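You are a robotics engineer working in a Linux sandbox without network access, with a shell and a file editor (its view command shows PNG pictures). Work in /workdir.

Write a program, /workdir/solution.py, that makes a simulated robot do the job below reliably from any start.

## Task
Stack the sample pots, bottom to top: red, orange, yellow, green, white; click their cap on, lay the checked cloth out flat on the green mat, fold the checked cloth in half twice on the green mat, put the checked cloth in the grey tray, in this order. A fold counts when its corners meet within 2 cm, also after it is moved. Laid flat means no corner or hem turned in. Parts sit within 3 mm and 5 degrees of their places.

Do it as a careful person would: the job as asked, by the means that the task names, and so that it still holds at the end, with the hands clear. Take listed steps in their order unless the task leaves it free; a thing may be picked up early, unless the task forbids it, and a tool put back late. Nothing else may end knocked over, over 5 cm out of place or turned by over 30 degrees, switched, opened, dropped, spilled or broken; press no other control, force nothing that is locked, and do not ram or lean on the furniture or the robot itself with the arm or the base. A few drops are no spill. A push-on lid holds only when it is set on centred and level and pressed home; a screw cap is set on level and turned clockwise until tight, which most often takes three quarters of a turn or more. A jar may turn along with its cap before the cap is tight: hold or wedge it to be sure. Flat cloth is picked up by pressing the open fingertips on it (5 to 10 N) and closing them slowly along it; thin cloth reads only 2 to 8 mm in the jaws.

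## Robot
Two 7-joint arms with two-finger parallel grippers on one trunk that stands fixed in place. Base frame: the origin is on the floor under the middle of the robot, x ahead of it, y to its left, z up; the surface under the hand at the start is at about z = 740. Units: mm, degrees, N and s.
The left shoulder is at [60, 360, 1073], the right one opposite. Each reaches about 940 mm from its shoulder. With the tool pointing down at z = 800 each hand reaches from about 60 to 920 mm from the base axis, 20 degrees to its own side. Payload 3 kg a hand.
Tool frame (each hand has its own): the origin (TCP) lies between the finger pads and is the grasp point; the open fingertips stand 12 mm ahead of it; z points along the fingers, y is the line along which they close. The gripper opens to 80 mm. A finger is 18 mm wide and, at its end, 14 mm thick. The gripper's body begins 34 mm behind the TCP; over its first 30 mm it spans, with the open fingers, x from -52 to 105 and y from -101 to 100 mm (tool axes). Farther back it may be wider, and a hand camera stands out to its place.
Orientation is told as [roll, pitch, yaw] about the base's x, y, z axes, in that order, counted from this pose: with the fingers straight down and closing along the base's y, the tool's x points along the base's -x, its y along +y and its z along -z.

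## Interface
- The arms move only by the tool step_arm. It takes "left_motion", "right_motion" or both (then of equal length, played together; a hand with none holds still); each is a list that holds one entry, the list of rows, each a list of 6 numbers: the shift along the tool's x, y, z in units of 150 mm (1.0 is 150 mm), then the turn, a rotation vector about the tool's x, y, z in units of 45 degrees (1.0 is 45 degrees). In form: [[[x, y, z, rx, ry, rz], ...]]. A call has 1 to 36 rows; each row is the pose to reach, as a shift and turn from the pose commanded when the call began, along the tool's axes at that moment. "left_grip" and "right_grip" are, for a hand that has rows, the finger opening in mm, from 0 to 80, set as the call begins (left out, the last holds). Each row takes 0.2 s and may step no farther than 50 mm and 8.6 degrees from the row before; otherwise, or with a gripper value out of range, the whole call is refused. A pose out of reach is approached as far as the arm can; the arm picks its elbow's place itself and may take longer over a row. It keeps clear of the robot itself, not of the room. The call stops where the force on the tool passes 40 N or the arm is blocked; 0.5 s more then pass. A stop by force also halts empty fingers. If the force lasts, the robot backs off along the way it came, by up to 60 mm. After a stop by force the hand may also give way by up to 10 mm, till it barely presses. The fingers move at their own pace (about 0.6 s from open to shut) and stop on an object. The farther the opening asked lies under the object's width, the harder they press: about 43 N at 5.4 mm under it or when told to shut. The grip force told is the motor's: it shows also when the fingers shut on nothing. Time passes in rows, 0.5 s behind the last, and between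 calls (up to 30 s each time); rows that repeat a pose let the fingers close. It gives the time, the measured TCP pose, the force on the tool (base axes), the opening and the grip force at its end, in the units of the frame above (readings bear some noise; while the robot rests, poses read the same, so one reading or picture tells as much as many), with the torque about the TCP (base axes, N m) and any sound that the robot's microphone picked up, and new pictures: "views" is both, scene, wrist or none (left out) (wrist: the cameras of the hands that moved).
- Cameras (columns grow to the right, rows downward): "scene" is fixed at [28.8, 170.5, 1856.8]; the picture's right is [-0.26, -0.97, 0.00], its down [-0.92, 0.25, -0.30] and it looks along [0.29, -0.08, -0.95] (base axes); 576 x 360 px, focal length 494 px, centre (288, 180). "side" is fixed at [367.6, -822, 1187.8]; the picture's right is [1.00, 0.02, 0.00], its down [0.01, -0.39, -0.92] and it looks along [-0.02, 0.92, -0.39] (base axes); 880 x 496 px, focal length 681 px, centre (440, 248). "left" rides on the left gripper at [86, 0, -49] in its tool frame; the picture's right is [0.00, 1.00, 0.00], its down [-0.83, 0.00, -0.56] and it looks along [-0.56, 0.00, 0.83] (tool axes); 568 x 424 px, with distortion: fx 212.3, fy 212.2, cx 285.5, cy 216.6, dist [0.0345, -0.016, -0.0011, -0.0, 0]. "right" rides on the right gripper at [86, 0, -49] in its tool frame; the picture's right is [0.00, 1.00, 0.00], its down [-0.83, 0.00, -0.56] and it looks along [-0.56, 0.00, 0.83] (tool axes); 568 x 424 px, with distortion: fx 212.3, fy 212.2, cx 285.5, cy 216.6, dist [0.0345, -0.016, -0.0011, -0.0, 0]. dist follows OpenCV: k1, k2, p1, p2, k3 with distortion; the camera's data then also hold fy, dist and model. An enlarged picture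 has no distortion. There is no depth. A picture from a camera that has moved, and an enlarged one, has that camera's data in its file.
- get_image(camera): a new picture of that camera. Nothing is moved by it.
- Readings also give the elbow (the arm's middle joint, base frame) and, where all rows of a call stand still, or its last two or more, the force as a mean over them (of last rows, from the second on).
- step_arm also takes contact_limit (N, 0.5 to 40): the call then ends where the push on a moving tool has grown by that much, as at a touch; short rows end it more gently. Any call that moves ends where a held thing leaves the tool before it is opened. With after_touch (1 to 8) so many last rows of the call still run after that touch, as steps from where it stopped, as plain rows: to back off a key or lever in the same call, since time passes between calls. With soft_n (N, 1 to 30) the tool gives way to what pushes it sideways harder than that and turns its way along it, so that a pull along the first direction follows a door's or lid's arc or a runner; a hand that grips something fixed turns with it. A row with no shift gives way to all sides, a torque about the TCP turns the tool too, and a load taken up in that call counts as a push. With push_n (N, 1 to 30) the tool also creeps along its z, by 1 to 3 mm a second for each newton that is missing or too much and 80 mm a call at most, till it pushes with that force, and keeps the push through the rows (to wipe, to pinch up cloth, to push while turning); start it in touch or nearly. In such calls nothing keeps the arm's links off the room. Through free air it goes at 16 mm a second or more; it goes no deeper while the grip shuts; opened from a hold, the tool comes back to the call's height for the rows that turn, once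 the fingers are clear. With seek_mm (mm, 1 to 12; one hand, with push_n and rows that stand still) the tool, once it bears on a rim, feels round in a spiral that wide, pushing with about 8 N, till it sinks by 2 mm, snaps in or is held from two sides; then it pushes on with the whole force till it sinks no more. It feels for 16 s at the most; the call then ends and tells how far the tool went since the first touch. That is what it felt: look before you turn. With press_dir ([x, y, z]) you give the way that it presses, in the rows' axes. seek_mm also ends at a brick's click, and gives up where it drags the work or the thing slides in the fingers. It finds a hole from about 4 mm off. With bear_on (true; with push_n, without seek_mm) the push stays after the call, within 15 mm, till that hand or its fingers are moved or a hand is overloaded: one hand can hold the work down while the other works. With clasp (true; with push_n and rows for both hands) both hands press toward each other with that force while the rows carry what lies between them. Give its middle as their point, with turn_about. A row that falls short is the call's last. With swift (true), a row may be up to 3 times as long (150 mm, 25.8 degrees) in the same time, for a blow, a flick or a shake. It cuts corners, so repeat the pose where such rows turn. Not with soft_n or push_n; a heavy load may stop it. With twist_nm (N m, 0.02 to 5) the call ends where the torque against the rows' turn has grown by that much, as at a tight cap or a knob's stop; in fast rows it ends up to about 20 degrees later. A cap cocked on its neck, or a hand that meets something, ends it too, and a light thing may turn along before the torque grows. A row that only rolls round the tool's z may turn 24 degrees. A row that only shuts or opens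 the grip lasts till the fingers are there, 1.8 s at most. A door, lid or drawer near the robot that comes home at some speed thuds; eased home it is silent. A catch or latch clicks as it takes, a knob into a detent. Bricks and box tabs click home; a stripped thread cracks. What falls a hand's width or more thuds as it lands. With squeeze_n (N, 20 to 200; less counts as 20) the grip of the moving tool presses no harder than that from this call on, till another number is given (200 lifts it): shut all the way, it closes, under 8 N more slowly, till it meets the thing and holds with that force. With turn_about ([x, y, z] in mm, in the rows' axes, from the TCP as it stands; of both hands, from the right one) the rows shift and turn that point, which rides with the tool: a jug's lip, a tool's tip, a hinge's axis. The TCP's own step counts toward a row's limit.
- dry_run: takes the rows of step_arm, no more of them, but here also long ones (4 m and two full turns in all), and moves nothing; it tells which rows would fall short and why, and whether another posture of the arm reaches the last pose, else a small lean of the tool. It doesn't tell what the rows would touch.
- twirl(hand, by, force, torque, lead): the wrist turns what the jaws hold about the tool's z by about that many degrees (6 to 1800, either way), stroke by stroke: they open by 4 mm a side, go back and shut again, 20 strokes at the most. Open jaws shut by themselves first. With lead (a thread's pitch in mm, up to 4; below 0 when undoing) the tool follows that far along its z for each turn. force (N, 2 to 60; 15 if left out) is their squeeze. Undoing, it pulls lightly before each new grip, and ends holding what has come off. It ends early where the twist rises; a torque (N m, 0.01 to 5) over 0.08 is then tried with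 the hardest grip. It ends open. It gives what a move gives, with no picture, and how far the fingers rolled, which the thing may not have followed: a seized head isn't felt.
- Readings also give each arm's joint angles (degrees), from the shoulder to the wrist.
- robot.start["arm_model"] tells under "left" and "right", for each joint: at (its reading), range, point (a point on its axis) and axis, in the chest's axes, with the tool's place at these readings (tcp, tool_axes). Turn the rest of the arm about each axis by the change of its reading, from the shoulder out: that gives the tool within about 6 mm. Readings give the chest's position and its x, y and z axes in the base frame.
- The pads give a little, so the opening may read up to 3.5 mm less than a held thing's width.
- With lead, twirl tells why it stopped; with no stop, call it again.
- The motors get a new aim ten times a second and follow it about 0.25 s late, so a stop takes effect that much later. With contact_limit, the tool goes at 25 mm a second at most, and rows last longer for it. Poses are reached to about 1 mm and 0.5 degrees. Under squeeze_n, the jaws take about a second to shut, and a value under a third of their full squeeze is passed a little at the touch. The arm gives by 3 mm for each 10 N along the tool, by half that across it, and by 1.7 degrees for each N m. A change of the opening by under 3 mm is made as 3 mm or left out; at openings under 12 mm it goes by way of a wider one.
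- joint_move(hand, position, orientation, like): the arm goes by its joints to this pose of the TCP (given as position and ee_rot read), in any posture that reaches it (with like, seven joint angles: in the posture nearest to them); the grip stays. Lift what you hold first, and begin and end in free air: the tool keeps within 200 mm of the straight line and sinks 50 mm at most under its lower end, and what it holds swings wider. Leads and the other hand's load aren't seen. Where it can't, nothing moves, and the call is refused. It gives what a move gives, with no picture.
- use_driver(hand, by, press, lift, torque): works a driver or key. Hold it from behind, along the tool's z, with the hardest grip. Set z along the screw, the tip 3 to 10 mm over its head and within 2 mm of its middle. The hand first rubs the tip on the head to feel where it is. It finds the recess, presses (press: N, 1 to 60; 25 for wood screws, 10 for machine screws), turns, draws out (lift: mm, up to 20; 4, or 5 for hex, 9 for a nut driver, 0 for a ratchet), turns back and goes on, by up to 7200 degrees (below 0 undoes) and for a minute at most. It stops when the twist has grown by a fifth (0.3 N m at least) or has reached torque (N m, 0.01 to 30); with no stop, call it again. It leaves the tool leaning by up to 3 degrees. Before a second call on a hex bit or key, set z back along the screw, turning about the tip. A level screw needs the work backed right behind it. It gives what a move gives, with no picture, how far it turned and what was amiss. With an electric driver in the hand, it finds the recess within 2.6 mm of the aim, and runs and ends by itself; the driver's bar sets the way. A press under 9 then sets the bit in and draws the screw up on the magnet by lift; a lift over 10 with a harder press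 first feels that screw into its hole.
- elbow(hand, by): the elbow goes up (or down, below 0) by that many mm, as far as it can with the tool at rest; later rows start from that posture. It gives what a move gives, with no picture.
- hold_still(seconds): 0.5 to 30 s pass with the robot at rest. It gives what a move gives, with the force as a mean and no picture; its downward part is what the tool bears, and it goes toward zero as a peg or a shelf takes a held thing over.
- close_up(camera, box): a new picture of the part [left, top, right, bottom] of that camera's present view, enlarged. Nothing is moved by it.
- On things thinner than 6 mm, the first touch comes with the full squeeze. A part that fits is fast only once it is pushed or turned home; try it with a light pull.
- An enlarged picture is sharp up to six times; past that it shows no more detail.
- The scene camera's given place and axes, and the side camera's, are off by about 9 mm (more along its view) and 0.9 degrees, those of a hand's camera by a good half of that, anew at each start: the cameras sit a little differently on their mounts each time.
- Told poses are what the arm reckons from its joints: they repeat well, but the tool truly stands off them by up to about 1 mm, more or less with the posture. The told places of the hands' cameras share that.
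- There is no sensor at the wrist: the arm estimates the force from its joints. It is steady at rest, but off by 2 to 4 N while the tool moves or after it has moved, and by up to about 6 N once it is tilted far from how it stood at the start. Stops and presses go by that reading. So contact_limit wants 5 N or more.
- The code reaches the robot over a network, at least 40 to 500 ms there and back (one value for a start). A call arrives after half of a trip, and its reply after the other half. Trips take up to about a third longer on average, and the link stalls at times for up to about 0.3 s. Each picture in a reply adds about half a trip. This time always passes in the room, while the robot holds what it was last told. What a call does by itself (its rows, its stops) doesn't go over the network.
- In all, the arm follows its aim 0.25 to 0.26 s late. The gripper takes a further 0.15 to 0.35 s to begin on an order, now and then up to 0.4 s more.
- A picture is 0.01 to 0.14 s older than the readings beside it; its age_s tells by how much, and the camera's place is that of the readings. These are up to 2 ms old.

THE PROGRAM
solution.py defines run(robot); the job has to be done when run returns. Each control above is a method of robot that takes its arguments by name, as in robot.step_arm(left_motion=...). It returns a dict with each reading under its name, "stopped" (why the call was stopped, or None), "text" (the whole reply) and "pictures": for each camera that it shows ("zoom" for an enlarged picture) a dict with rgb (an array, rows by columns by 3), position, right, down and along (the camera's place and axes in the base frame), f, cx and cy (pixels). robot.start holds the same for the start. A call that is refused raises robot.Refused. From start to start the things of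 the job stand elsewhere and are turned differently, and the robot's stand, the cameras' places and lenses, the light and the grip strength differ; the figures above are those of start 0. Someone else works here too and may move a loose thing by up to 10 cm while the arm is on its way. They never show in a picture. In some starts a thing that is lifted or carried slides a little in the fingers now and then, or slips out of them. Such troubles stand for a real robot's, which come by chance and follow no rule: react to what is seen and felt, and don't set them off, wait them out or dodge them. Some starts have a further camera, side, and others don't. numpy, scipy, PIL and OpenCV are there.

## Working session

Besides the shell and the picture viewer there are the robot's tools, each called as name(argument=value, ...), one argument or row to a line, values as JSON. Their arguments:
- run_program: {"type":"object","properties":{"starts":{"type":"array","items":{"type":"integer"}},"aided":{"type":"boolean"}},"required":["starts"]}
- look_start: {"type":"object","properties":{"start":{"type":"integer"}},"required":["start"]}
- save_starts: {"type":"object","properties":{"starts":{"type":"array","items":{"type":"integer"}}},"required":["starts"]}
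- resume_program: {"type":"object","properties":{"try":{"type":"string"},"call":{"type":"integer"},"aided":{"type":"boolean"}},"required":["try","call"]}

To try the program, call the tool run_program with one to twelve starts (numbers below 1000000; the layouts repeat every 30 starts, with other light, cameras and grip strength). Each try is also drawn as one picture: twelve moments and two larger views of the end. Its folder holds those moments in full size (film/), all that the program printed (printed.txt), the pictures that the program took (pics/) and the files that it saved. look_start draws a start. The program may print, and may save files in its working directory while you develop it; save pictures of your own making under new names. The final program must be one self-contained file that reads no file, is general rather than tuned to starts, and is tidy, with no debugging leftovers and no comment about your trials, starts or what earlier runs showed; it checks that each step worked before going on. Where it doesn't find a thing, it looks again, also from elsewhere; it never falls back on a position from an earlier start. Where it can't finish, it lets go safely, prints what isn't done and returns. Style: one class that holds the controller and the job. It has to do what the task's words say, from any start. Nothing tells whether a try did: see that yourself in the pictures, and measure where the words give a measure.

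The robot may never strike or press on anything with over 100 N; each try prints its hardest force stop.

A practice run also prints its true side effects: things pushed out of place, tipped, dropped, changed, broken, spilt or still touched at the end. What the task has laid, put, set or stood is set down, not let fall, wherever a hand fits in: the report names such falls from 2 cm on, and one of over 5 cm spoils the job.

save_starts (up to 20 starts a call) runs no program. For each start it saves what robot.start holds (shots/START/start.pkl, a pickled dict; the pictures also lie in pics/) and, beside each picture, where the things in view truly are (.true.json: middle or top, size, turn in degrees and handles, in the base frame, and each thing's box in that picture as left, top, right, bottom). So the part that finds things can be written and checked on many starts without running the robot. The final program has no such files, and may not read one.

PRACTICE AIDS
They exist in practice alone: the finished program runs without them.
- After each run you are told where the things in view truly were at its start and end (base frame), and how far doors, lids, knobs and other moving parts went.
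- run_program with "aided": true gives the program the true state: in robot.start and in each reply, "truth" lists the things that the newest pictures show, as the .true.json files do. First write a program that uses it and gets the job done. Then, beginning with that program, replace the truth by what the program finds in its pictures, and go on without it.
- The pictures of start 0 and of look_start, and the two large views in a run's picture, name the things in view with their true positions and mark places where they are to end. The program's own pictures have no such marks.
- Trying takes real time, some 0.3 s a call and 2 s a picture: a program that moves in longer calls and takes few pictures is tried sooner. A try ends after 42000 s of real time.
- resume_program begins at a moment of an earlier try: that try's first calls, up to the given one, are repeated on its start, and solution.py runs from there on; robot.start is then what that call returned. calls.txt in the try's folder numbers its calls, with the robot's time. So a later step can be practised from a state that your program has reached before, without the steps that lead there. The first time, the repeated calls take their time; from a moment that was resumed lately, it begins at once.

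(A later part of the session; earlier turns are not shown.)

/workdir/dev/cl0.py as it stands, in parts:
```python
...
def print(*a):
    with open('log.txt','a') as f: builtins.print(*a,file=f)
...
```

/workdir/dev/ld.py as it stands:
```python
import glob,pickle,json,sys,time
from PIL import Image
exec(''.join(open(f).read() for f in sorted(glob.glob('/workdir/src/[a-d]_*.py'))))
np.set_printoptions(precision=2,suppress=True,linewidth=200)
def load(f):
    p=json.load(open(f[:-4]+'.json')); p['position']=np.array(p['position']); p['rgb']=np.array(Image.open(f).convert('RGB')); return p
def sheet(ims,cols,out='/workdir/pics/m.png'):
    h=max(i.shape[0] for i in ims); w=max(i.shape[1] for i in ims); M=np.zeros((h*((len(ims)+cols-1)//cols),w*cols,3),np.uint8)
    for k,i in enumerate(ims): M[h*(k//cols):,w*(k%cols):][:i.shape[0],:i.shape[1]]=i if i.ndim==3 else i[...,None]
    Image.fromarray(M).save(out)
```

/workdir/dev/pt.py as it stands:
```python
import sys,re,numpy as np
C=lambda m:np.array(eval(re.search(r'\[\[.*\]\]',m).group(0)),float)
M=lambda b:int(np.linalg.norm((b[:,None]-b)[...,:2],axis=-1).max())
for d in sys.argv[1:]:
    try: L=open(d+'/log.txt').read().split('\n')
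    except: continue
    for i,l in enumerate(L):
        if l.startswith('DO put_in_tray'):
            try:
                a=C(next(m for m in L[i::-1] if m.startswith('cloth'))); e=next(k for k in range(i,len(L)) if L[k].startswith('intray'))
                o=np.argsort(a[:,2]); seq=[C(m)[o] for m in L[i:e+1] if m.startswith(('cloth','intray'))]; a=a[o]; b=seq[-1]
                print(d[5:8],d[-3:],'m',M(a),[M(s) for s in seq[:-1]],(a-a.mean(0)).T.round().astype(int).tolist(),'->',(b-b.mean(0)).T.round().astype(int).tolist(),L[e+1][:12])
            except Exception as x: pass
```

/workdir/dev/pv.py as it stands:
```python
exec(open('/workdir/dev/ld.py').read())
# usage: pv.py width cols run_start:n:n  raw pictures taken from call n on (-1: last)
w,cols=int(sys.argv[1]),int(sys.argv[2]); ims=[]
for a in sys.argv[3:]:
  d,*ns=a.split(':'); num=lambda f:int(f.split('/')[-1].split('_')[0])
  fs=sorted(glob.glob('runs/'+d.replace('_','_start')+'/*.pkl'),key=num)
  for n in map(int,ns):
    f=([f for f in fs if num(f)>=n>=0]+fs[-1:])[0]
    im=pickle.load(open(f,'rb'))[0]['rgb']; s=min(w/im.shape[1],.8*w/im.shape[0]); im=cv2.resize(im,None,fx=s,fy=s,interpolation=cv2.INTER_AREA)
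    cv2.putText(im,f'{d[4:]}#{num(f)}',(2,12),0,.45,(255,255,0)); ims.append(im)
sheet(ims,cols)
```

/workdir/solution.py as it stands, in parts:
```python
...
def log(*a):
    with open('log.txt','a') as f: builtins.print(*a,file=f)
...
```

run_program(
  starts=[182,184,185,186,187,188,189,190,191,192,193,194],
  aided=true,
)

```text
start 182: the program ran to its end; ended at 731 s after 415 calls; force stops 0; side effects: none; picture: runs/113_start182/film.png
truly, at the start (base frame, mm): red sample pot middle [412.0, -65.0, 760.0], turned -89.0 degrees; orange sample pot middle [296.0, -201.0, 760.0], turned 169.0 degrees; yellow sample pot middle [384.0, -217.0, 760.0], turned -98.0 degrees; green sample pot middle [394.0, -142.0, 760.0], turned -94.0 degrees; white sample pot middle [321.0, -20.0, 760.0], turned 100.0 degrees; black pot cap middle [318.0, -118.0, 748.0], turned -10.0 degrees; checked cloth middle [439.0, 298.0, 764.0], its own corners [[417.0, 273.0, 741.0], [472.0, 198.0, 742.0], [375.0, 268.0, 753.0], [394.0, 463.0, 742.0]], 16% lying open; green mat top [498.0, 295.0, 740.0], turned -90.0 degrees; grey tray top [573.0, -145.0, 744.0], turned -90.0 degrees; grey tray middle [573.0, -145.0, 755.0], turned -90.0 degrees
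truly, at the end (base frame, mm): red sample pot middle [751.0, -217.0, 760.0], turned -168.0 degrees; orange sample pot middle [752.0, -217.0, 794.0], turned 105.0 degrees; yellow sample pot middle [751.0, -217.0, 828.0], turned -178.0 degrees; green sample pot middle [751.0, -216.0, 862.0], turned -145.0 degrees; white sample pot middle [752.0, -216.0, 896.0], turned 49.0 degrees; black pot cap middle [752.0, -216.0, 919.0], turned -60.0 degrees; checked cloth middle [588.0, -168.0, 748.0], its own corners [[495.0, -80.0, 748.0], [496.0, -73.0, 748.0], [502.0, -70.0, 745.0], [508.0, -90.0, 766.0]], 26% lying open; green mat top [498.0, 295.0, 740.0], turned -90.0 degrees; grey tray top [573.0, -145.0, 744.0], turned -90.0 degrees; grey tray middle [573.0, -145.0, 755.0], turned -90.0 degrees; yellow t-shirt middle [392.0, 744.0, 770.0], its own corners (two of the hem, then the upper outer ends) [[314.0, 765.0, 742.0], [380.0, 716.0, 744.0], [379.0, 659.0, 741.0], [337.0, 834.0, 741.0]], the middle of its top edge [490.0, 720.0, 749.0], 17% lying open

start 184: the program ran to its end; ended at 1244 s after 715 calls; force stops 0; side effects: none; picture: runs/113_start184/film.png
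truly, at the start (base frame, mm): red sample pot middle [393.0, -17.0, 760.0], turned -90.0 degrees; orange sample pot middle [301.0, -220.0, 760.0], turned -89.0 degrees; yellow sample pot middle [399.0, -243.0, 760.0], turned -93.0 degrees; green sample pot middle [400.0, -159.0, 760.0], turned -92.0 degrees; white sample pot middle [317.0, -58.0, 760.0], turned -88.0 degrees; black pot cap middle [308.0, -146.0, 748.0], turned -6.0 degrees; checked cloth middle [466.0, 302.0, 764.0], its own corners [[439.0, 266.0, 741.0], [498.0, 190.0, 741.0], [420.0, 298.0, 790.0], [443.0, 476.0, 741.0]], 18% lying open; green mat top [498.0, 295.0, 740.0], turned -90.0 degrees; grey tray top [573.0, -145.0, 744.0], turned -90.0 degrees; grey tray middle [573.0, -145.0, 755.0], turned -90.0 degrees
truly, at the end (base frame, mm): red sample pot middle [750.0, -217.0, 760.0], turned -138.0 degrees; orange sample pot middle [751.0, -217.0, 794.0], turned -169.0 degrees; yellow sample pot middle [751.0, -217.0, 828.0], turned -113.0 degrees; green sample pot middle [750.0, -217.0, 862.0], turned -142.0 degrees; white sample pot middle [750.0, -218.0, 896.0], turned -138.0 degrees; black pot cap middle [750.0, -218.0, 919.0], turned -109.0 degrees; checked cloth middle [443.0, 237.0, 742.0], its own corners [[620.0, 441.0, 741.0], [296.0, 414.0, 749.0], [306.0, 95.0, 758.0], [611.0, 36.0, 741.0]], 95% lying open; green mat top [498.0, 295.0, 740.0], turned -90.0 degrees; grey tray top [573.0, -145.0, 744.0], turned -90.0 degrees; grey tray middle [573.0, -145.0, 755.0], turned -90.0 degrees; yellow t-shirt middle [392.0, 744.0, 770.0], its own corners (two of the hem, then the upper outer ends) [[314.0, 765.0, 742.0], [380.0, 716.0, 744.0], [379.0, 659.0, 741.0], [337.0, 834.0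, 741.0]], the middle of its top edge [490.0, 720.0, 749.0], 17% lying open
Stopped, because practice time is over. Not done: laying out and folding the cloth, and putting it in the tray.

start 185: the program ran to its end; ended at 1220 s after 614 calls; force stops 0; side effects: none; picture: runs/113_start185/film.png
truly, at the start (base frame, mm): red sample pot middle [391.0, -14.0, 760.0], turned 168.0 degrees; orange sample pot middle [322.0, -239.0, 760.0], turned -19.0 degrees; yellow sample pot middle [408.0, -247.0, 760.0], turned -89.0 degrees; green sample pot middle [407.0, -95.0, 760.0], turned -73.0 degrees; white sample pot middle [297.0, -32.0, 760.0], turned 74.0 degrees; black pot cap middle [328.0, -135.0, 748.0], turned 13.0 degrees; checked cloth middle [473.0, 310.0, 764.0], its own corners [[437.0, 271.0, 741.0], [506.0, 219.0, 747.0], [414.0, 277.0, 744.0], [383.0, 428.0, 741.0]], 18% lying open; green mat top [498.0, 295.0, 740.0], turned -90.0 degrees; grey tray top [573.0, -145.0, 744.0], turned -90.0 degrees; grey tray middle [573.0, -145.0, 755.0], turned -90.0 degrees
truly, at the end (base frame, mm): red sample pot middle [753.0, -216.0, 760.0], turned 142.0 degrees; orange sample pot middle [754.0, -216.0, 794.0], turned -69.0 degrees; yellow sample pot middle [754.0, -216.0, 828.0], turned -139.0 degrees; green sample pot middle [753.0, -216.0, 862.0], turned -123.0 degrees; white sample pot middle [753.0, -216.0, 896.0], turned 28.0 degrees; black pot cap middle [753.0, -216.0, 919.0], turned -37.0 degrees; checked cloth middle [466.0, 283.0, 741.0], its own corners [[305.0, 66.0, 748.0], [656.0, 91.0, 741.0], [624.0, 501.0, 746.0], [281.0, 464.0, 741.0]], 99% lying open; green mat top [498.0, 295.0, 740.0], turned -90.0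 degrees; grey tray top [573.0, -145.0, 744.0], turned -90.0 degrees; grey tray middle [573.0, -145.0, 755.0], turned -90.0 degrees; yellow t-shirt middle [391.0, 745.0, 770.0], its own corners (two of the hem, then the upper outer ends) [[314.0, 766.0, 742.0], [380.0, 716.0, 744.0], [379.0, 659.0, 741.0], [336.0, 834.0, 741.0]], the middle of its top edge [490.0, 720.0, 749.0], 17% lying open
Stopped, because practice time is over. Not done: laying out and folding the cloth, and putting it in the tray.

start 186: the program ran to its end; ended at 923 s after 530 calls; force stops 1, the hardest at 48 N; side effects: none; picture: runs/113_start186/film.png
truly, at the start (base frame, mm): red sample pot middle [392.0, -43.0, 760.0], turned 30.0 degrees; orange sample pot middle [314.0, -246.0, 760.0], turned 132.0 degrees; yellow sample pot middle [403.0, -242.0, 760.0], turned -93.0 degrees; green sample pot middle [412.0, -148.0, 760.0], turned -87.0 degrees; white sample pot middle [304.0, -15.0, 760.0], turned -69.0 degrees; black pot cap middle [310.0, -146.0, 748.0], turned -174.0 degrees; checked cloth middle [447.0, 276.0, 764.0], its own corners [[430.0, 242.0, 741.0], [486.0, 166.0, 743.0], [386.0, 269.0, 741.0], [451.0, 455.0, 742.0]], 18% lying open; green mat top [498.0, 295.0, 740.0], turned -90.0 degrees; grey tray top [573.0, -145.0, 744.0], turned -90.0 degrees; grey tray middle [573.0, -145.0, 755.0], turned -90.0 degrees
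truly, at the end (base frame, mm): red sample pot middle [753.0, -215.0, 760.0], turned -20.0 degrees; orange sample pot middle [753.0, -215.0, 794.0], turned 82.0 degrees; yellow sample pot middle [753.0, -215.0, 828.0], turned -143.0 degrees; green sample pot middle [754.0, -214.0, 862.0], turned -136.0 degrees; white sample pot middle [753.0, -214.0, 896.0], turned -120.0 degrees; black pot cap middle [753.0, -214.0, 919.0], turned 138.0 degrees; checked cloth middle [564.0, -147.0, 748.0], its own corners [[479.0, -58.0, 759.0], [474.0, -53.0, 750.0], [468.0, -61.0, 749.0], [474.0, -58.0, 753.0]], 26% lying open; green mat top [498.0, 295.0, 740.0], turned -90.0 degrees; grey tray top [573.0, -145.0, 744.0], turned -90.0 degrees; grey tray middle [573.0, -145.0, 755.0], turned -90.0 degrees; yellow t-shirt middle [391.0, 745.0, 770.0], its own corners (two of the hem, then the upper outer ends) [[314.0, 766.0, 742.0], [380.0, 716.0, 744.0], [379.0, 659.0, 741.0], [336.0, 834.0, 741.0]], the middle of its top edge [490.0, 720.0, 749.0], 17% lying open

start 187: the program ran to its end; ended at 1264 s after 609 calls; force stops 1, the hardest at 47 N; side effects: none; picture: runs/113_start187/film.png
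truly, at the start (base frame, mm): red sample pot middle [394.0, 50.0, 760.0], turned 6.0 degrees; orange sample pot middle [303.0, -158.0, 760.0], turned -87.0 degrees; yellow sample pot middle [383.0, -128.0, 760.0], turned -92.0 degrees; green sample pot middle [397.0, -49.0, 760.0], turned 36.0 degrees; white sample pot middle [307.0, 37.0, 760.0], turned -125.0 degrees; black pot cap middle [302.0, -62.0, 748.0], turned 5.0 degrees; checked cloth middle [445.0, 388.0, 763.0], its own corners [[411.0, 348.0, 741.0], [492.0, 271.0, 744.0], [400.0, 348.0, 741.0], [386.0, 559.0, 743.0]], 19% lying open; green mat top [498.0, 395.0, 740.0], turned -90.0 degrees; grey tray top [573.0, -45.0, 744.0], turned -90.0 degrees; grey tray middle [573.0, -45.0, 755.0], turned -90.0 degrees; yellow t-shirt middle [392.0, 844.0, 770.0], its own corners (two of the hem, then the upper outer ends) [[314.0, 865.0, 742.0], [381.0, 816.0, 744.0], [380.0, 759.0, 741.0], [337.0, 934.0, 741.0]], the middle of its top edge [490.0, 820.0, 749.0], 17% lying open
truly, at the end (base frame, mm): red sample pot middle [754.0, -116.0, 760.0], turned -44.0 degrees; orange sample pot middle [754.0, -116.0, 794.0], turned -137.0 degrees; yellow sample pot middle [754.0, -117.0, 828.0], turned -172.0 degrees; green sample pot middle [755.0, -116.0, 862.0], turned -14.0 degrees; white sample pot middle [754.0, -116.0, 896.0], turned -175.0 degrees; black pot cap middle [754.0, -116.0, 919.0], turned -45.0 degrees; checked cloth middle [423.0, 285.0, 755.0], its own corners [[380.0, 185.0, 750.0], [322.0, 488.0, 749.0], [563.0, 204.0, 752.0], [605.0, 235.0, 753.0]], 31% lying open; green mat top [498.0, 395.0, 740.0], turned -90.0 degrees; grey tray top [573.0, -45.0, 744.0], turned -90.0 degrees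; grey tray middle [573.0, -45.0, 755.0], turned -90.0 degrees; yellow t-shirt middle [392.0, 844.0, 770.0], its own corners (two of the hem, then the upper outer ends) [[314.0, 865.0, 742.0], [381.0, 816.0, 744.0], [380.0, 759.0, 741.0], [337.0, 934.0, 741.0]], the middle of its top edge [490.0, 820.0, 749.0], 17% lying open
Stopped, because practice time is over. Not done: laying out and folding the cloth, and putting it in the tray.

start 188: the program ran to its end; ended at 1273 s after 598 calls; force stops 0; side effects: none; picture: runs/113_start188/film.png
truly, at the start (base frame, mm): red sample pot middle [397.0, 17.0, 760.0], turned -23.0 degrees; orange sample pot middle [322.0, -185.0, 760.0], turned -80.0 degrees; yellow sample pot middle [404.0, -174.0, 760.0], turned 61.0 degrees; green sample pot middle [391.0, -77.0, 760.0], turned -114.0 degrees; white sample pot middle [302.0, 39.0, 760.0], turned -103.0 degrees; black pot cap middle [299.0, -55.0, 748.0], turned -153.0 degrees; checked cloth middle [486.0, 278.0, 764.0], its own corners [[459.0, 250.0, 741.0], [525.0, 181.0, 741.0], [432.0, 258.0, 772.0], [423.0, 429.0, 741.0]], 17% lying open; green mat top [498.0, 345.0, 740.0], turned -90.0 degrees; grey tray top [573.0, -95.0, 744.0], turned -90.0 degrees; grey tray middle [573.0, -95.0, 755.0], turned -90.0 degrees
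truly, at the end (base frame, mm): red sample pot middle [751.0, -163.0, 760.0], turned -73.0 degrees; orange sample pot middle [751.0, -164.0, 794.0], turned -130.0 degrees; yellow sample pot middle [751.0, -165.0, 828.0], turned 11.0 degrees; green sample pot middle [750.0, -164.0, 862.0], turned -164.0 degrees; white sample pot middle [751.0, -164.0, 896.0], turned -152.0 degrees; black pot cap middle [751.0, -164.0, 919.0], turned 157.0 degrees; checked cloth middle [414.0, 182.0, 744.0], its own corners [[327.0, 281.0, 746.0], [330.0, 278.0, 744.0], [333.0, 278.0, 741.0], [342.0, 272.0, 765.0]], 27% lying open; green mat top [498.0, 345.0, 740.0], turned -90.0 degrees; grey tray top [573.0, -95.0, 744.0], turned -90.0 degrees; grey tray middle [573.0, -95.0, 755.0], turned -90.0 degrees; yellow t-shirt middle [391.0, 795.0, 770.0], its own corners (two of the hem, then the upper outer ends) [[314.0, 816.0, 742.0], [380.0, 766.0, 744.0], [379.0, 709.0, 741.0], [336.0, 884.0, 741.0]], the middle of its top edge [490.0, 770.0, 749.0], 17% lying open
Stopped, because practice time is over. Not done: laying out and folding the cloth, and putting it in the tray.

start 189: the program ran to its end; ended at 1130 s after 558 calls; force stops 0; side effects: none; picture: runs/113_start189/film.png
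truly, at the start (base frame, mm): red sample pot middle [386.0, 20.0, 760.0], turned -73.0 degrees; orange sample pot middle [314.0, -199.0, 760.0], turned 72.0 degrees; yellow sample pot middle [406.0, -162.0, 760.0], turned -93.0 degrees; green sample pot middle [413.0, -77.0, 760.0], turned -88.0 degrees; white sample pot middle [262.0, 60.0, 760.0], turned 131.0 degrees; black pot cap middle [288.0, -67.0, 748.0], turned -142.0 degrees; checked cloth middle [490.0, 307.0, 764.0], its own corners [[453.0, 265.0, 741.0], [519.0, 190.0, 741.0], [453.0, 317.0, 784.0], [506.0, 480.0, 741.0]], 19% lying open; grey tray top [573.0, -95.0, 744.0], turned -90.0 degrees; grey tray middle [573.0, -95.0, 755.0], turned -90.0 degrees
truly, at the end (base frame, mm): red sample pot middle [751.0, -166.0, 760.0], turned -123.0 degrees; orange sample pot middle [752.0, -166.0, 794.0], turned 22.0 degrees; yellow sample pot middle [752.0, -166.0, 828.0], turned -113.0 degrees; green sample pot middle [751.0, -166.0, 862.0], turned -138.0 degrees; white sample pot middle [751.0, -166.0, 896.0], turned 82.0 degrees; black pot cap middle [751.0, -166.0, 919.0], turned 168.0 degrees; checked cloth middle [584.0, -105.0, 748.0], its own corners [[501.0, 0.0, 745.0], [514.0, -26.0, 771.0], [500.0, -10.0, 754.0], [501.0, -5.0, 750.0]], 26% lying open; green mat top [498.0, 345.0, 740.0], turned -90.0 degrees; grey tray top [573.0, -95.0, 744.0], turned -90.0 degrees; grey tray middle [573.0, -95.0, 755.0], turned -90.0 degrees; yellow t-shirt middle [392.0, 794.0, 770.0], its own corners (two of the hem, then the upper outer ends) [[314.0, 815.0, 742.0], [381.0, 766.0, 744.0], [379.0, 709.0, 741.0], [337.0, 884.0, 741.0]], the middle of its top edge [490.0, 770.0, 749.0], 17% lying open

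start 190: the program ran to its end; ended at 1220 s after 603 calls; force stops 0; side effects: none; picture: runs/113_start190/film.png
truly, at the start (base frame, mm): red sample pot middle [381.0, -111.0, 760.0], turned 122.0 degrees; orange sample pot middle [314.0, -329.0, 760.0], turned 170.0 degrees; yellow sample pot middle [397.0, -328.0, 760.0], turned -89.0 degrees; green sample pot middle [403.0, -243.0, 760.0], turned 41.0 degrees; white sample pot middle [288.0, -123.0, 760.0], turned 13.0 degrees; black pot cap middle [271.0, -242.0, 748.0], turned -64.0 degrees; checked cloth middle [443.0, 205.0, 763.0], its own corners [[420.0, 169.0, 741.0], [469.0, 107.0, 746.0], [404.0, 223.0, 764.0], [417.0, 388.0, 743.0]], 19% lying open; green mat top [498.0, 195.0, 740.0], turned -90.0 degrees; grey tray top [573.0, -245.0, 744.0], turned -90.0 degrees; grey tray middle [573.0, -245.0, 755.0], turned -90.0 degrees
truly, at the end (base frame, mm): red sample pot middle [754.0, -316.0, 760.0], turned 72.0 degrees; orange sample pot middle [755.0, -316.0, 794.0], turned 120.0 degrees; yellow sample pot middle [754.0, -316.0, 828.0], turned -109.0 degrees; green sample pot middle [754.0, -315.0, 862.0], turned -10.0 degrees; white sample pot middle [755.0, -316.0, 896.0], turned -37.0 degrees; black pot cap middle [755.0, -316.0, 919.0], turned -145.0 degrees; checked cloth middle [462.0, 193.0, 750.0], its own corners [[375.0, 43.0, 747.0], [568.0, 176.0, 761.0], [313.0, 296.0, 741.0], [593.0, 309.0, 741.0]], 44% lying open; green mat top [498.0, 195.0, 740.0], turned -90.0 degrees; grey tray top [573.0, -245.0, 744.0], turned -90.0 degrees; grey tray middle [573.0, -245.0, 755.0], turned -90.0 degrees; yellow t-shirt middle [392.0, 644.0, 770.0], its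 own corners (two of the hem, then the upper outer ends) [[314.0, 665.0, 742.0], [380.0, 616.0, 744.0], [379.0, 559.0, 741.0], [337.0, 734.0, 741.0]], the middle of its top edge [490.0, 620.0, 749.0], 17% lying open
Stopped, because practice time is over. Not done: laying out and folding the cloth, and putting it in the tray.

start 191: the program ran to its end; ended at 1246 s after 663 calls; force stops 0; side effects: none; picture: runs/113_start191/film.png
truly, at the start (base frame, mm): red sample pot middle [389.0, 85.0, 760.0], turned 9.0 degrees; orange sample pot middle [332.0, -126.0, 760.0], turned 19.0 degrees; yellow sample pot middle [414.0, -115.0, 760.0], turned 77.0 degrees; green sample pot middle [395.0, -20.0, 760.0], turned -93.0 degrees; white sample pot middle [311.0, 87.0, 760.0], turned -88.0 degrees; black pot cap middle [297.0, 5.0, 748.0], turned 179.0 degrees; checked cloth middle [515.0, 342.0, 766.0], its own corners [[478.0, 311.0, 741.0], [527.0, 232.0, 744.0], [480.0, 369.0, 741.0], [504.0, 519.0, 741.0]], 18% lying open; green mat top [498.0, 395.0, 740.0], turned -90.0 degrees; grey tray top [573.0, -45.0, 744.0], turned -90.0 degrees; grey tray middle [573.0, -45.0, 755.0], turned -90.0 degrees
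truly, at the end (base frame, mm): red sample pot middle [755.0, -116.0, 760.0], turned -41.0 degrees; orange sample pot middle [756.0, -116.0, 794.0], turned -31.0 degrees; yellow sample pot middle [755.0, -116.0, 828.0], turned 27.0 degrees; green sample pot middle [755.0, -115.0, 862.0], turned -145.0 degrees; white sample pot middle [755.0, -115.0, 896.0], turned -152.0 degrees; black pot cap middle [755.0, -115.0, 919.0], turned 124.0 degrees; checked cloth middle [437.0, 324.0, 746.0], its own corners [[517.0, 101.0, 747.0], [321.0, 155.0, 752.0], [299.0, 548.0, 748.0], [572.0, 488.0, 744.0]], 72% lying open; green mat top [498.0, 395.0, 740.0], turned -90.0 degrees; grey tray top [573.0, -45.0, 744.0], turned -90.0 degrees; grey tray middle [573.0, -45.0, 755.0], turned -90.0 degrees; yellow t-shirt middle [391.0, 845.0, 770.0], its own corners (two of the hem, then the upper outer ends) [[314.0, 866.0, 742.0], [380.0, 816.0, 744.0], [379.0, 759.0, 741.0], [336.0, 934.0, 741.0]], the middle of its top edge [490.0, 820.0, 749.0], 17% lying open
Stopped, because practice time is over. Not done: laying out and folding the cloth, and putting it in the tray.

start 192: the program ran to its end; ended at 1249 s after 679 calls; force stops 1, the hardest at 47 N; side effects: none; picture: runs/113_start192/film.png
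truly, at the start (base frame, mm): red sample pot middle [380.0, -41.0, 760.0], turned -5.0 degrees; orange sample pot middle [320.0, -222.0, 760.0], turned -92.0 degrees; yellow sample pot middle [400.0, -261.0, 760.0], turned 175.0 degrees; green sample pot middle [391.0, -147.0, 760.0], turned -163.0 degrees; white sample pot middle [264.0, -24.0, 760.0], turned -32.0 degrees; black pot cap middle [298.0, -110.0, 748.0], turned -164.0 degrees; checked cloth middle [447.0, 318.0, 761.0], its own corners [[433.0, 281.0, 741.0], [499.0, 214.0, 741.0], [414.0, 279.0, 747.0], [380.0, 484.0, 741.0]], 18% lying open; green mat top [498.0, 295.0, 740.0], turned -90.0 degrees; grey tray top [573.0, -145.0, 744.0], turned -90.0 degrees; grey tray middle [573.0, -145.0, 755.0], turned -90.0 degrees
truly, at the end (base frame, mm): red sample pot middle [753.0, -217.0, 760.0], turned -55.0 degrees; orange sample pot middle [753.0, -217.0, 794.0], turned -142.0 degrees; yellow sample pot middle [752.0, -217.0, 828.0], turned 124.0 degrees; green sample pot middle [752.0, -217.0, 862.0], turned 147.0 degrees; white sample pot middle [752.0, -218.0, 896.0], turned -82.0 degrees; black pot cap middle [752.0, -218.0, 919.0], turned 145.0 degrees; checked cloth middle [425.0, 229.0, 751.0], its own corners [[352.0, 422.0, 752.0], [382.0, 256.0, 768.0], [596.0, 187.0, 752.0], [527.0, 83.0, 747.0]], 33% lying open; green mat top [498.0, 295.0, 740.0], turned -90.0 degrees; grey tray top [573.0, -145.0, 744.0], turned -90.0 degrees; grey tray middle [573.0, -145.0, 755.0], turned -90.0 degrees; yellow t-shirt middle [391.0, 745.0, 770.0], its own corners (two of the hem, then the upper outer ends) [[314.0, 766.0, 742.0], [380.0, 716.0, 744.0], [379.0, 659.0, 741.0], [336.0, 834.0, 741.0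]], the middle of its top edge [490.0, 720.0, 749.0], 17% lying open
Stopped, because practice time is over. Not done: laying out and folding the cloth, and putting it in the tray.

start 193: the program ran to its end; ended at 824 s after 385 calls; force stops 1, the hardest at 49 N; side effects: none; picture: runs/113_start193/film.png
truly, at the start (base frame, mm): red sample pot middle [400.0, -22.0, 760.0], turned -39.0 degrees; orange sample pot middle [317.0, -235.0, 760.0], turned -104.0 degrees; yellow sample pot middle [407.0, -229.0, 760.0], turned -97.0 degrees; green sample pot middle [372.0, -146.0, 760.0], turned -90.0 degrees; white sample pot middle [297.0, -1.0, 760.0], turned -86.0 degrees; black pot cap middle [286.0, -140.0, 748.0], turned 157.0 degrees; checked cloth middle [414.0, 301.0, 761.0], its own corners [[396.0, 262.0, 741.0], [483.0, 209.0, 741.0], [353.0, 311.0, 741.0], [400.0, 489.0, 743.0]], 24% lying open; green mat top [498.0, 295.0, 740.0], turned -90.0 degrees; grey tray top [573.0, -145.0, 744.0], turned -90.0 degrees; grey tray middle [573.0, -145.0, 755.0], turned -90.0 degrees
truly, at the end (base frame, mm): red sample pot middle [751.0, -217.0, 760.0], turned -89.0 degrees; orange sample pot middle [751.0, -216.0, 794.0], turned -154.0 degrees; yellow sample pot middle [751.0, -217.0, 828.0], turned -147.0 degrees; green sample pot middle [751.0, -217.0, 862.0], turned -140.0 degrees; white sample pot middle [751.0, -216.0, 896.0], turned -136.0 degrees; black pot cap middle [751.0, -216.0, 919.0], turned 105.0 degrees; checked cloth middle [559.0, -146.0, 748.0], its own corners [[465.0, -62.0, 762.0], [464.0, -60.0, 758.0], [464.0, -61.0, 756.0], [476.0, -63.0, 763.0]], 26% lying open; green mat top [498.0, 295.0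, 740.0], turned -90.0 degrees; grey tray top [573.0, -145.0, 744.0], turned -90.0 degrees; grey tray middle [573.0, -145.0, 755.0], turned -90.0 degrees; yellow t-shirt middle [392.0, 744.0, 770.0], its own corners (two of the hem, then the upper outer ends) [[314.0, 765.0, 742.0], [380.0, 716.0, 744.0], [379.0, 659.0, 741.0], [337.0, 834.0, 741.0]], the middle of its top edge [490.0, 720.0, 749.0], 17% lying open

start 194: the program ran to its end; ended at 1068 s after 577 calls; force stops 0; side effects: none; picture: runs/113_start194/film.png
truly, at the start (base frame, mm): red sample pot middle [393.0, -24.0, 760.0], turned 72.0 degrees; orange sample pot middle [284.0, -234.0, 760.0], turned -117.0 degrees; yellow sample pot middle [373.0, -226.0, 760.0], turned -122.0 degrees; green sample pot middle [397.0, -140.0, 760.0], turned -72.0 degrees; white sample pot middle [296.0, -12.0, 760.0], turned 74.0 degrees; black pot cap middle [298.0, -103.0, 748.0], turned -93.0 degrees; checked cloth middle [452.0, 273.0, 762.0], its own corners [[420.0, 242.0, 741.0], [486.0, 171.0, 741.0], [420.0, 292.0, 787.0], [402.0, 444.0, 742.0]], 19% lying open; green mat top [498.0, 295.0, 740.0], turned -90.0 degrees; grey tray top [573.0, -145.0, 744.0], turned -90.0 degrees; grey tray middle [573.0, -145.0, 755.0], turned -90.0 degrees
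truly, at the end (base frame, mm): red sample pot middle [752.0, -214.0, 760.0], turned 22.0 degrees; orange sample pot middle [752.0, -213.0, 794.0], turned -166.0 degrees; yellow sample pot middle [753.0, -213.0, 828.0], turned -172.0 degrees; green sample pot middle [753.0, -213.0, 862.0], turned -122.0 degrees; white sample pot middle [753.0, -212.0, 896.0], turned 24.0 degrees; black pot cap middle [753.0, -212.0, 919.0], turned -143.0 degrees; checked cloth middle [570.0, -158.0, 748.0], its own corners [[474.0, -71.0, 750.0], [473.0, -75.0, 750.0], [474.0, -65.0, 745.0], [485.0, -73.0, 762.0]], 26% lying open; green mat top [498.0, 295.0, 740.0], turned -90.0 degrees; grey tray top [573.0, -145.0, 744.0], turned -90.0 degrees; grey tray middle [573.0, -145.0, 755.0], turned -90.0 degrees; yellow t-shirt middle [392.0, 744.0, 770.0], its own corners (two of the hem, then the upper outer ends) [[314.0, 765.0, 742.0], [380.0, 716.0, 744.0], [379.0, 659.0, 741.0], [337.0, 834.0, 741.0]], the middle of its top edge [490.0, 720.0, 749.0], 17% lying open
```

```bash
cd /workdir; python3 dev/ev.py runs/113_* | cut -c1-1000; python3 dev/pt.py runs/113_*
```

```text
113_start182 |#129 (16) fl cast#147 (24) (22) sp330 (56) fl sp382 (66) lay#205 sp369 (93) lay#236 sp369 (100) s (100) s (100) FOLD1#277 (51) sf5 sf4 FOLD2#316 (26 m25) sf7 s (26 m21) sf7 dr (26 m21) sf7 PUT#375 (20 m21) (26 m29) sf12 #409DONE 724.3
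113_start184 #23! the red part is not where it was #46take_part:MEET #46take_part:OOR #47take_part:MEET #47take_part:OOR #48! the orange part is not in the jaws #133! the cap part did not sink into its seat |#165 (18) fl cast#183 (36) (50) sp482 (55) fl sp329 (90) fl sp366 (76) tips#263 sp304 (94) dr (93) lay#306 sp368 (97) s s s s (95) s s (95) lay#368 sp351 (98) s s s (98) FOLD1#411 (49) shake_out#451 (24) fl cast#492 (21) (37) (46) sp337 (42) fl sp315 (74) tips#556 sp315 (92) lay#588 sp369 (96) tips#620 sp333 (94) lay#652 sp369 (96) lay#684 sp350 #711GIVEUP practice time is over
113_start185 |#129 (18) fl cast#146 (37) (31) sp388 (42) fl sp426 (51) fl sp421 (41) fl cast#237 (48) sp480 (51) fl sp384 (86) tips#288 sp368 (97) lay#319 sp369 (96) tips#351 sp351 (97) lay#383 sp370 (98) tips#414 sp352 (98) lay#445 sp369 (98) tips#476 sp358 (97) lay#508 sp369 (97) s s s s (97) s s s (97) lay#573 sp366 (99) s s #610GIVEUP practice time is over
113_start186 |#129 (18) fl cast#146 (41) sp481 (44) fl #192stretch:LEFT sp425 #193! the cloth slipped out of a hand (33) fl #216gather:F48 cast#218 (42) (37) sp481 (35) fl sp482 (47) fl swap#275 sp354 (95) lay#303 sp370 (99) s (99) s (99) tips#348 sp369 (98) s (98) s (98) FOLD1#392 (51) sf6 sf6 FOLD2#434 (26 m17) sf13 s (26 m15) sf13 dr (26 m15) sf12 PUT#491 (21 m15) (26 m15) sf14 #524DONE 918.0
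113_start187 |#128 (19) fl cast#145 (46) sp480 (53) fl sp396 (95) lay#201 sp368 (82) lay#234 sp368 (89) lay#268 sp370 (89) lay#302 sp369 (90) fl #347gather:F47 cast#348 (37) (41) sp484 (50) fl #400stretch:LEFT sp419 #401! the cloth slipped out of a hand (25) fl cast#429 (25) (24) #442hover:MEET #442hover:OOR #442! the right hand does not reach the cloth (18) fl cast#467 (19) (22) #481! no second corner came to lie open (22) fl cast#505 (45) sp482 (46) fl swap#537 #538hover:OOR #538! the right hand does not reach the cloth (46) fl cast#562 (35) (51) (42) sp483 #601GIVEUP practice time is over
113_start188 |#128 (17) fl cast#145 (40) (43) (54) sp481 (53) fl sp395 (98) lay#208 sp369 (97) s (98) FOLD1#242 (51 m8,8) sf4 sf3 FOLD2#282 (33) shake_out#326 (23) fl cast#368 (28) sp424 (59) fl sp388 (83) lay#419 sp369 (98) s (99) s (99) tips#465 sp368 (97) s s (98) s s (98) FOLD1#515 (51) sf7 sf3 FOLD2#554 #594GIVEUP practice time is over
113_start189 |#128 (19) fl cast#148 (43) sp480 (49) fl sp378 (85) lay#201 #218! the cloth slipped out of a hand (20) fl cast#246 (22) (18) #260! no second corner came to lie open (19) fl cast#284 (39) (41) sp370 (77) lay#319 sp368 (99) s s (99) s (99) lay#368 sp370 (99) s s (99) s s (99) FOLD1#420 (51) sf8 sf6 FOLD2#462 (26 m35) sf12 s (26 m29) sf10 dr (26 m29) sf11 PUT#519 (20 m29) (26 m39) sf15 #552DONE 1123.4
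113_start190 #61take_part:LEFT #61! stopped in row 4 (right hand): the held th #122take_part:OOR #127! the cap part did not sink into its seat #142! the cap part is not in the jaws #159! the cap part did not sink into its seat |#191 (19) fl cast#209 (50) sp483 (54) fl sp385 (88) lay#261 sp368 (99) s s (99) s (99) lay#311 sp370 (99) s s s (99) s (99) FOLD1#361 (48 m2,3) shake_out#401 (32) fl cast#442 (27) (32) (30) (38) sp432 (38) fl sp308 (76) fl sp362 (44) fl cast#548 (52) sp482 (54) fl sp367 #595GIVEUP practice time is over
113_start191 #75! stopped in row 4 (right hand): the force o #103carry_part:LEFT #103! stopped in row 6 (right hand): the held th |#147 (18) fl cast#164 (41) (56) sp482 (56) fl sp328 (78) fl sp372 (83) dr (86) lay#253 sp369 (82) lay#284 sp369 (79) tips#315 sp368 (64) fl cast#359 (42) (35) (32) (31) sp393 (24) fl sp380 (28) fl #437carry:LEFT #437! stopped in row 3 (left hand): the held thi (22) fl cast#474 (32) (34) (38) sp482 (54) fl sp385 (73) lay#537 sp368 (80) fl cast#581 (43) sp482 (50) fl sp368 (80) lay#631 sp369 #658GIVEUP practice time is over
113_start192 |#129 (18) fl cast#147 (23) (28) #161! no second corner came to lie open (28) fl cast#182 (44) sp481 (49) fl swap#211 #225hover:F47 #225! stopped in row 3 (left hand): the force on (52) fl cast#247 (38) (42) (37) sp482 (51) fl sp382 (85) lay#310 sp368 (99) s s s (99) s (99) FOLD1#360 (50) sf7 sf8 FOLD2#400 (27 m28) shake_out#444 (22) fl cast#485 (25) (20) #499! no second corner came to lie open (20) fl cast#520 (33) (38) sp370 (42) fl sp365 (36) fl sp479 (52) fl sp410 (42) fl cast#634 (30) (28) (34) sp481 #670GIVEUP practice time is over
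113_start193 |#129 (24) fl #141gather:F49 cast#147 (48) sp482 (52) fl sp393 (93) lay#199 sp369 (99) s s (99) s (99) FOLD1#245 (51) sf4 sf6 FOLD2#285 (26 m20) sf7 s (26 m17) sf7 dr (26 m17) sf7 PUT#345 (21 m17) (26 m14) sf12 #379DONE 815.5
113_start194 |#129 (19) fl cast#146 (38) (59) (49) sp481 (54) fl sp372 (88) lay#210 sp369 (99) s s (99) s (99) FOLD1#256 (53) shake_out#295 (22) fl cast#337 (41) sp480 (51) fl sp373 (87) lay#387 sp370 (96) s s s (96) s s (96) FOLD1#441 (50) sf6 sf4 FOLD2#481 (27 m24) sf9 s (27 m16) sf9 dr (26 m17) sf9 PUT#537 (19 m16) (26 m21) sf12 #571DONE 1060.3
113 182 m 10 [10, 20] [[4, -4, -4, 4], [3, 2, 1, -6], [-6, -4, -3, 14]] -> [[2, -4, -5, 8], [8, 5, -2, -12], [-7, -4, -4, 14]] shortfall 12
113 186 m 10 [10, 11] [[2, -6, 1, 2], [0, -4, 0, 4], [-5, -4, 1, 7]] -> [[0, -6, 0, 5], [4, -4, 0, 0], [-3, -4, 0, 6]] shortfall 14
113 189 m 14 [14, 29] [[0, -2, -4, 5], [5, 3, 2, -9], [-8, -7, -1, 17]] -> [[-3, -3, -4, 10], [10, 5, 0, -16], [-10, -5, -1, 16]] shortfall 15
113 193 m 11 [12, 12] [[-1, -3, -2, 6], [-1, -5, 3, 2], [-5, -5, 1, 8]] -> [[-3, -3, -2, 9], [2, 0, 0, -2], [-2, -4, 2, 3]] shortfall 12
113 194 m 9 [10, 13] [[0, -2, -4, 6], [1, 3, -4, 0], [-5, -4, -2, 11]] -> [[-2, -2, -4, 8], [6, 0, -4, -2], [-7, -2, -2, 10]] shortfall 12
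```

```bash
cd /workdir; python3 dev/f1.py runs/113_* | cut -c1-200; python3 dev/f3.py runs/113_* | cut -c1-220; for s in 184:411 190:361 194:256 188:282 192:400; do awk "/^#${s#*:} /,/DO shake_out/" runs/113_start${s%:*}/log.txt | grep -E "^cloth|^drawn|^jaws" | tail -5 | cut -c1-160; echo; done; python3 dev/pv.py 260 5 113_184:453 113_190:403 113_194:297 113_188:328 113_192:446 113_182:361 113_189:505 113_194:524 113_182:411 113_189:554
```

```text
order: far-left near-left (top half), far-right near-right (bottom half); end = top minus bottom (along, across) far; near
113 182 shear 9 z [ 3 18  2  8] L [205 193 206 205] 2.3 2.3 [21 17 18 19] end [-2 -3] [-12   6]
113 184 shear 19 z [ 2  8 15 12] L [209 203 200 199] 2.8 2.5 [20 20 27 25] end [ 0 12] [ 5 14]
113 186 shear -13 z [ 1  6  4 14] L [207 200 202 201] 2.6 2.6 [20 30 23 27] end [-3 -4] [ 4 -2]
113 188 shear 1 z [ 6  6  8 10] L [204 206 209 201] 2.3 2.3 [19 18 21 15] end [-5 -1] [-5  1]
113 188 shear 14 z [ 3 13  8  7] L [204 201 205 196] 2.3 2.3 [20 20 21 11] end [-2  0] [-11  11]
113 189 shear 14 z [ 1 17  3  7] L [206 193 202 199] 2.3 2.7 [17 34 17 23] end [-2  2] [-15   9]
113 190 shear -14 z [ 1  6  1 17] L [207 201 205 198] 2.2 2.5 [21 14 19 18] end [-2 -2] [ 0 -1]
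113 192 shear -8 z [6 8 8 8] L [202 201 204 200] 2.4 2.4 [20 16 19 21] end [-5 -5] [ 0 -8]
113 193 shear 1 z [7 7 1 2] L [203 205 203 199] 2.4 2.4 [19 16 18 16] end [-3  1] [-6  3]
113 194 shear 5 z [ 5 11  9  5] L [203 200 200 198] 2.3 2.8 [11 18 28 24] end [ 34 -12] [ 5 -9]
113 194 shear 9 z [ 7  9  6 11] L [204 199 204 199] 2.8 2.3 [37 12 37 13] end [4 1] [-6  8]
113 182 5.1 3.7 
cloth 1.022 [423 412 357 352] 0.999 [7, 5, 4] [[299, 46, 752], [642, 55, 755], [645, 464, 742], [296, 448, 748]] 0.98 top755 d[343, 349, 402, 409, 523, 542]
drawn -5.447769680355577
jaws 2.8 2.5
cloth 0.516 [198 218 367 362] 0.984 [14, 10, 6] [[290, 275, 743], [613, 413, 741], [624, 418, 751], [301, 285, 747]] 0.49 top764 d[15, 15, 337, 349, 351, 363]

cloth 1.025 [420 410 355 361] 0.997 [8, 7, 6] [[657, 42, 741], [315, 43, 757], [294, 442, 746], [644, 454, 741]] 0.99 top757 d[342, 350, 399, 412, 526, 540]
drawn 1.9793160737048296
jaws 2.2 2.5
cloth 0.493 [216 213 376 328] 0.943 [17, 16, 11] [[592, 402, 741], [287, 221, 741], [286, 220, 743], [591, 399, 743]] 0.48 top766 d[2, 3, 352, 353, 354, 356]

cloth 1.027 [420 413 358 357] 0.997 [7, 5, 5] [[302, 66, 745], [651, 68, 749], [650, 471, 745], [300, 464, 751]] 0.99 top751 d[349, 350, 398, 403, 529, 533]
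drawn -2.6776918813602784
jaws 2.3 2.8
cloth 0.546 [231 211 370 357] 0.982 [18, 8, 3] [[292, 281, 741], [619, 411, 743], [595, 438, 743], [282, 282, 751]] 0.53 top755 d[14, 36, 341, 349, 351, 360]

drawn [7.5 5.4]
drawn [9.5 7.9]
drawn [10.9 10.4]
jaws 10.5 3.9
cloth 0.342 [207 430 171 397] 0.547 [220, 174, 137] [[253, 124, 749], [255, 114, 747], [332, 275, 741], [349, 289, 750]] 0.33 top773 d[10, 23, 170, 178, 190, 19

drawn [5.8 6.3]
drawn [8.3 9.2]
drawn [10.5 12.3]
jaws 4.6 8.6
cloth 0.279 [209 224 198 181] 0.98 [20, 4, 3] [[331, 245, 741], [334, 241, 751], [348, 260, 759], [347, 246, 741]] 0.27 top765 d[11, 16, 17, 22, 24, 28]
Traceback (most recent call last):
  File "/workdir/dev/f3.py", line 20, in <module>
    if m.startswith(('peek pinched','peek pressed')): print(abs((C(m)[o,:2]-a[o,:2])@R)[:,0].round().astype(int),end=' ')
                                                                                     ^
NameError: name 'R' is not defined
```

View /workdir/pics/m.png

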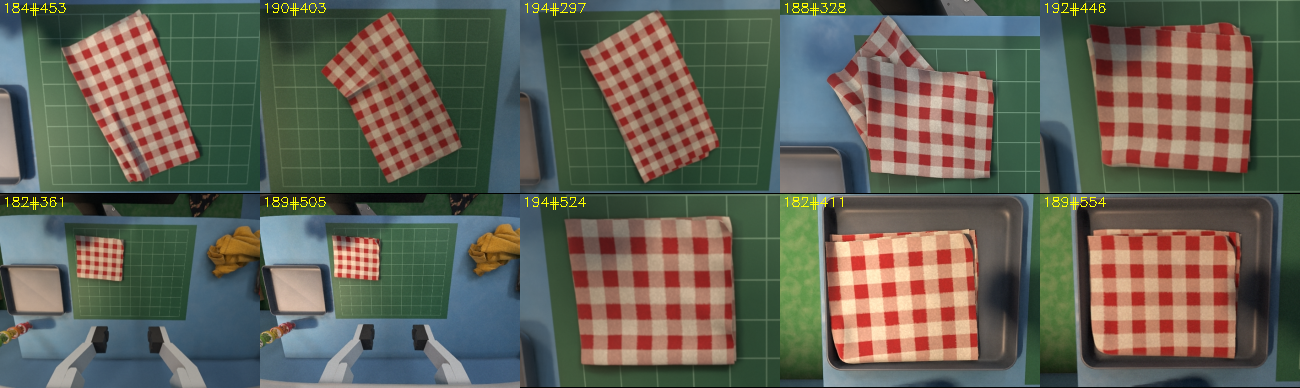

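```bash
cd /workdir && grep -l "LAY_BITE" runs/*/solution.py | cut -c6-8 | sort -u | tr '\n' ' '; grep -h "LAY_BITE" runs/081_start150/solution.py runs/064_start128/solution.py runs/07[0-9]_start*/solution.py | sort | uniq -c | cut -c1-170; cat > dev/cu.py <<'EOF'
import sys,re,numpy as np,collections
C=lambda m:np.array(eval(re.search(r'\[\[.*\]\]',m).group(0)),float)
R=collections.defaultdict(list)
for d in sys.argv[1:]:
    L=open(d+'/log.txt').read().split('\n')
    for i,l in enumerate(L):
        if l.startswith(('DO lay','DO tips')):
            o=sp=None;tag=''
            for m in L[i+1:]:
                if m.startswith('var'): tag+=m[3:]
                if 'hover<straddle' in m and o is None: o=round(float(re.search(r' o([\d.]+)',m).group(1))/4)*4
                if m.startswith('span'): sp=float(m[5:])
                if m.startswith('SETB'): break
                if m.startswith('cloth'):
                    c=C(m)
                    if float(re.search(r'\]\] ([\d.]+)',m).group(1))>.955:
                        n=sorted(np.argsort(c[:,0])[:2],key=lambda k:-c[k,1])+sorted(np.argsort(c[:,0])[2:],key=lambda k:-c[k,1]); R[d[5:8],o,tag].append(c[n,2]-741)
                    break
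for k,v in sorted(R.items()):
    v=np.array(v); print(k,len(v),'mean',v.mean(0).round(1),'near-left',np.sort(v[:,0]).astype(int),'near-right',np.sort(v[:,1]).astype(int))
EOF
python3 dev/cu.py runs/081_* runs/096_* runs/113_* runs/071_*
```

```text
089 090 091 092 093 094 ('081', 36, '') 15 mean [7.5 5.6 4.  2.1] near-left [ 2  2  4  5  6  6  6  8  8  8  9  9 11 12 16] near-right [ 0  0  1  1  2  4  4  6  7  8  8  9  9 11 14]
('081', 40, '') 9 mean [7.1 9.8 1.  2.9] near-left [ 0  0  0  4  6 10 11 16 17] near-right [ 3  4  6 10 11 11 11 16 16]
('096', 36, '') 11 mean [6.2 9.8 1.2 3.4] near-left [ 0  0  0  1  3  6  8  8 11 14 17] near-right [ 1  5  5  7 10 11 12 13 14 15 15]
('096', 40, '') 4 mean [8.2 5.5 5.2 2.8] near-left [ 0  6 13 14] near-right [ 0  5  6 11]
('113', 36, '') 16 mean [5.8 6.2 3.8 2.1] near-left [ 0  1  1  2  2  3  3  4  4  6  7  8 10 11 15 16] near-right [ 0  0  0  1  3  4  5  6  7  7  8  9 10 13 13 14]
('113', 40, '') 11 mean [ 7.1 11.2  1.3  2.9] near-left [ 0  0  4  5  5  7  7  7 13 14 16] near-right [ 6  7  7  8 10 11 12 14 14 15 19]grep: runs/064_start128/solution.py: No such file or directory
```

```bash
cd /workdir && python3 dev/pv.py 215 6 113_185:321:353:385:416:447:478:510:541 113_187:236:270:304:335 113_191:286:317:570 113_184:622:654:686
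```

```text
(no output)
```

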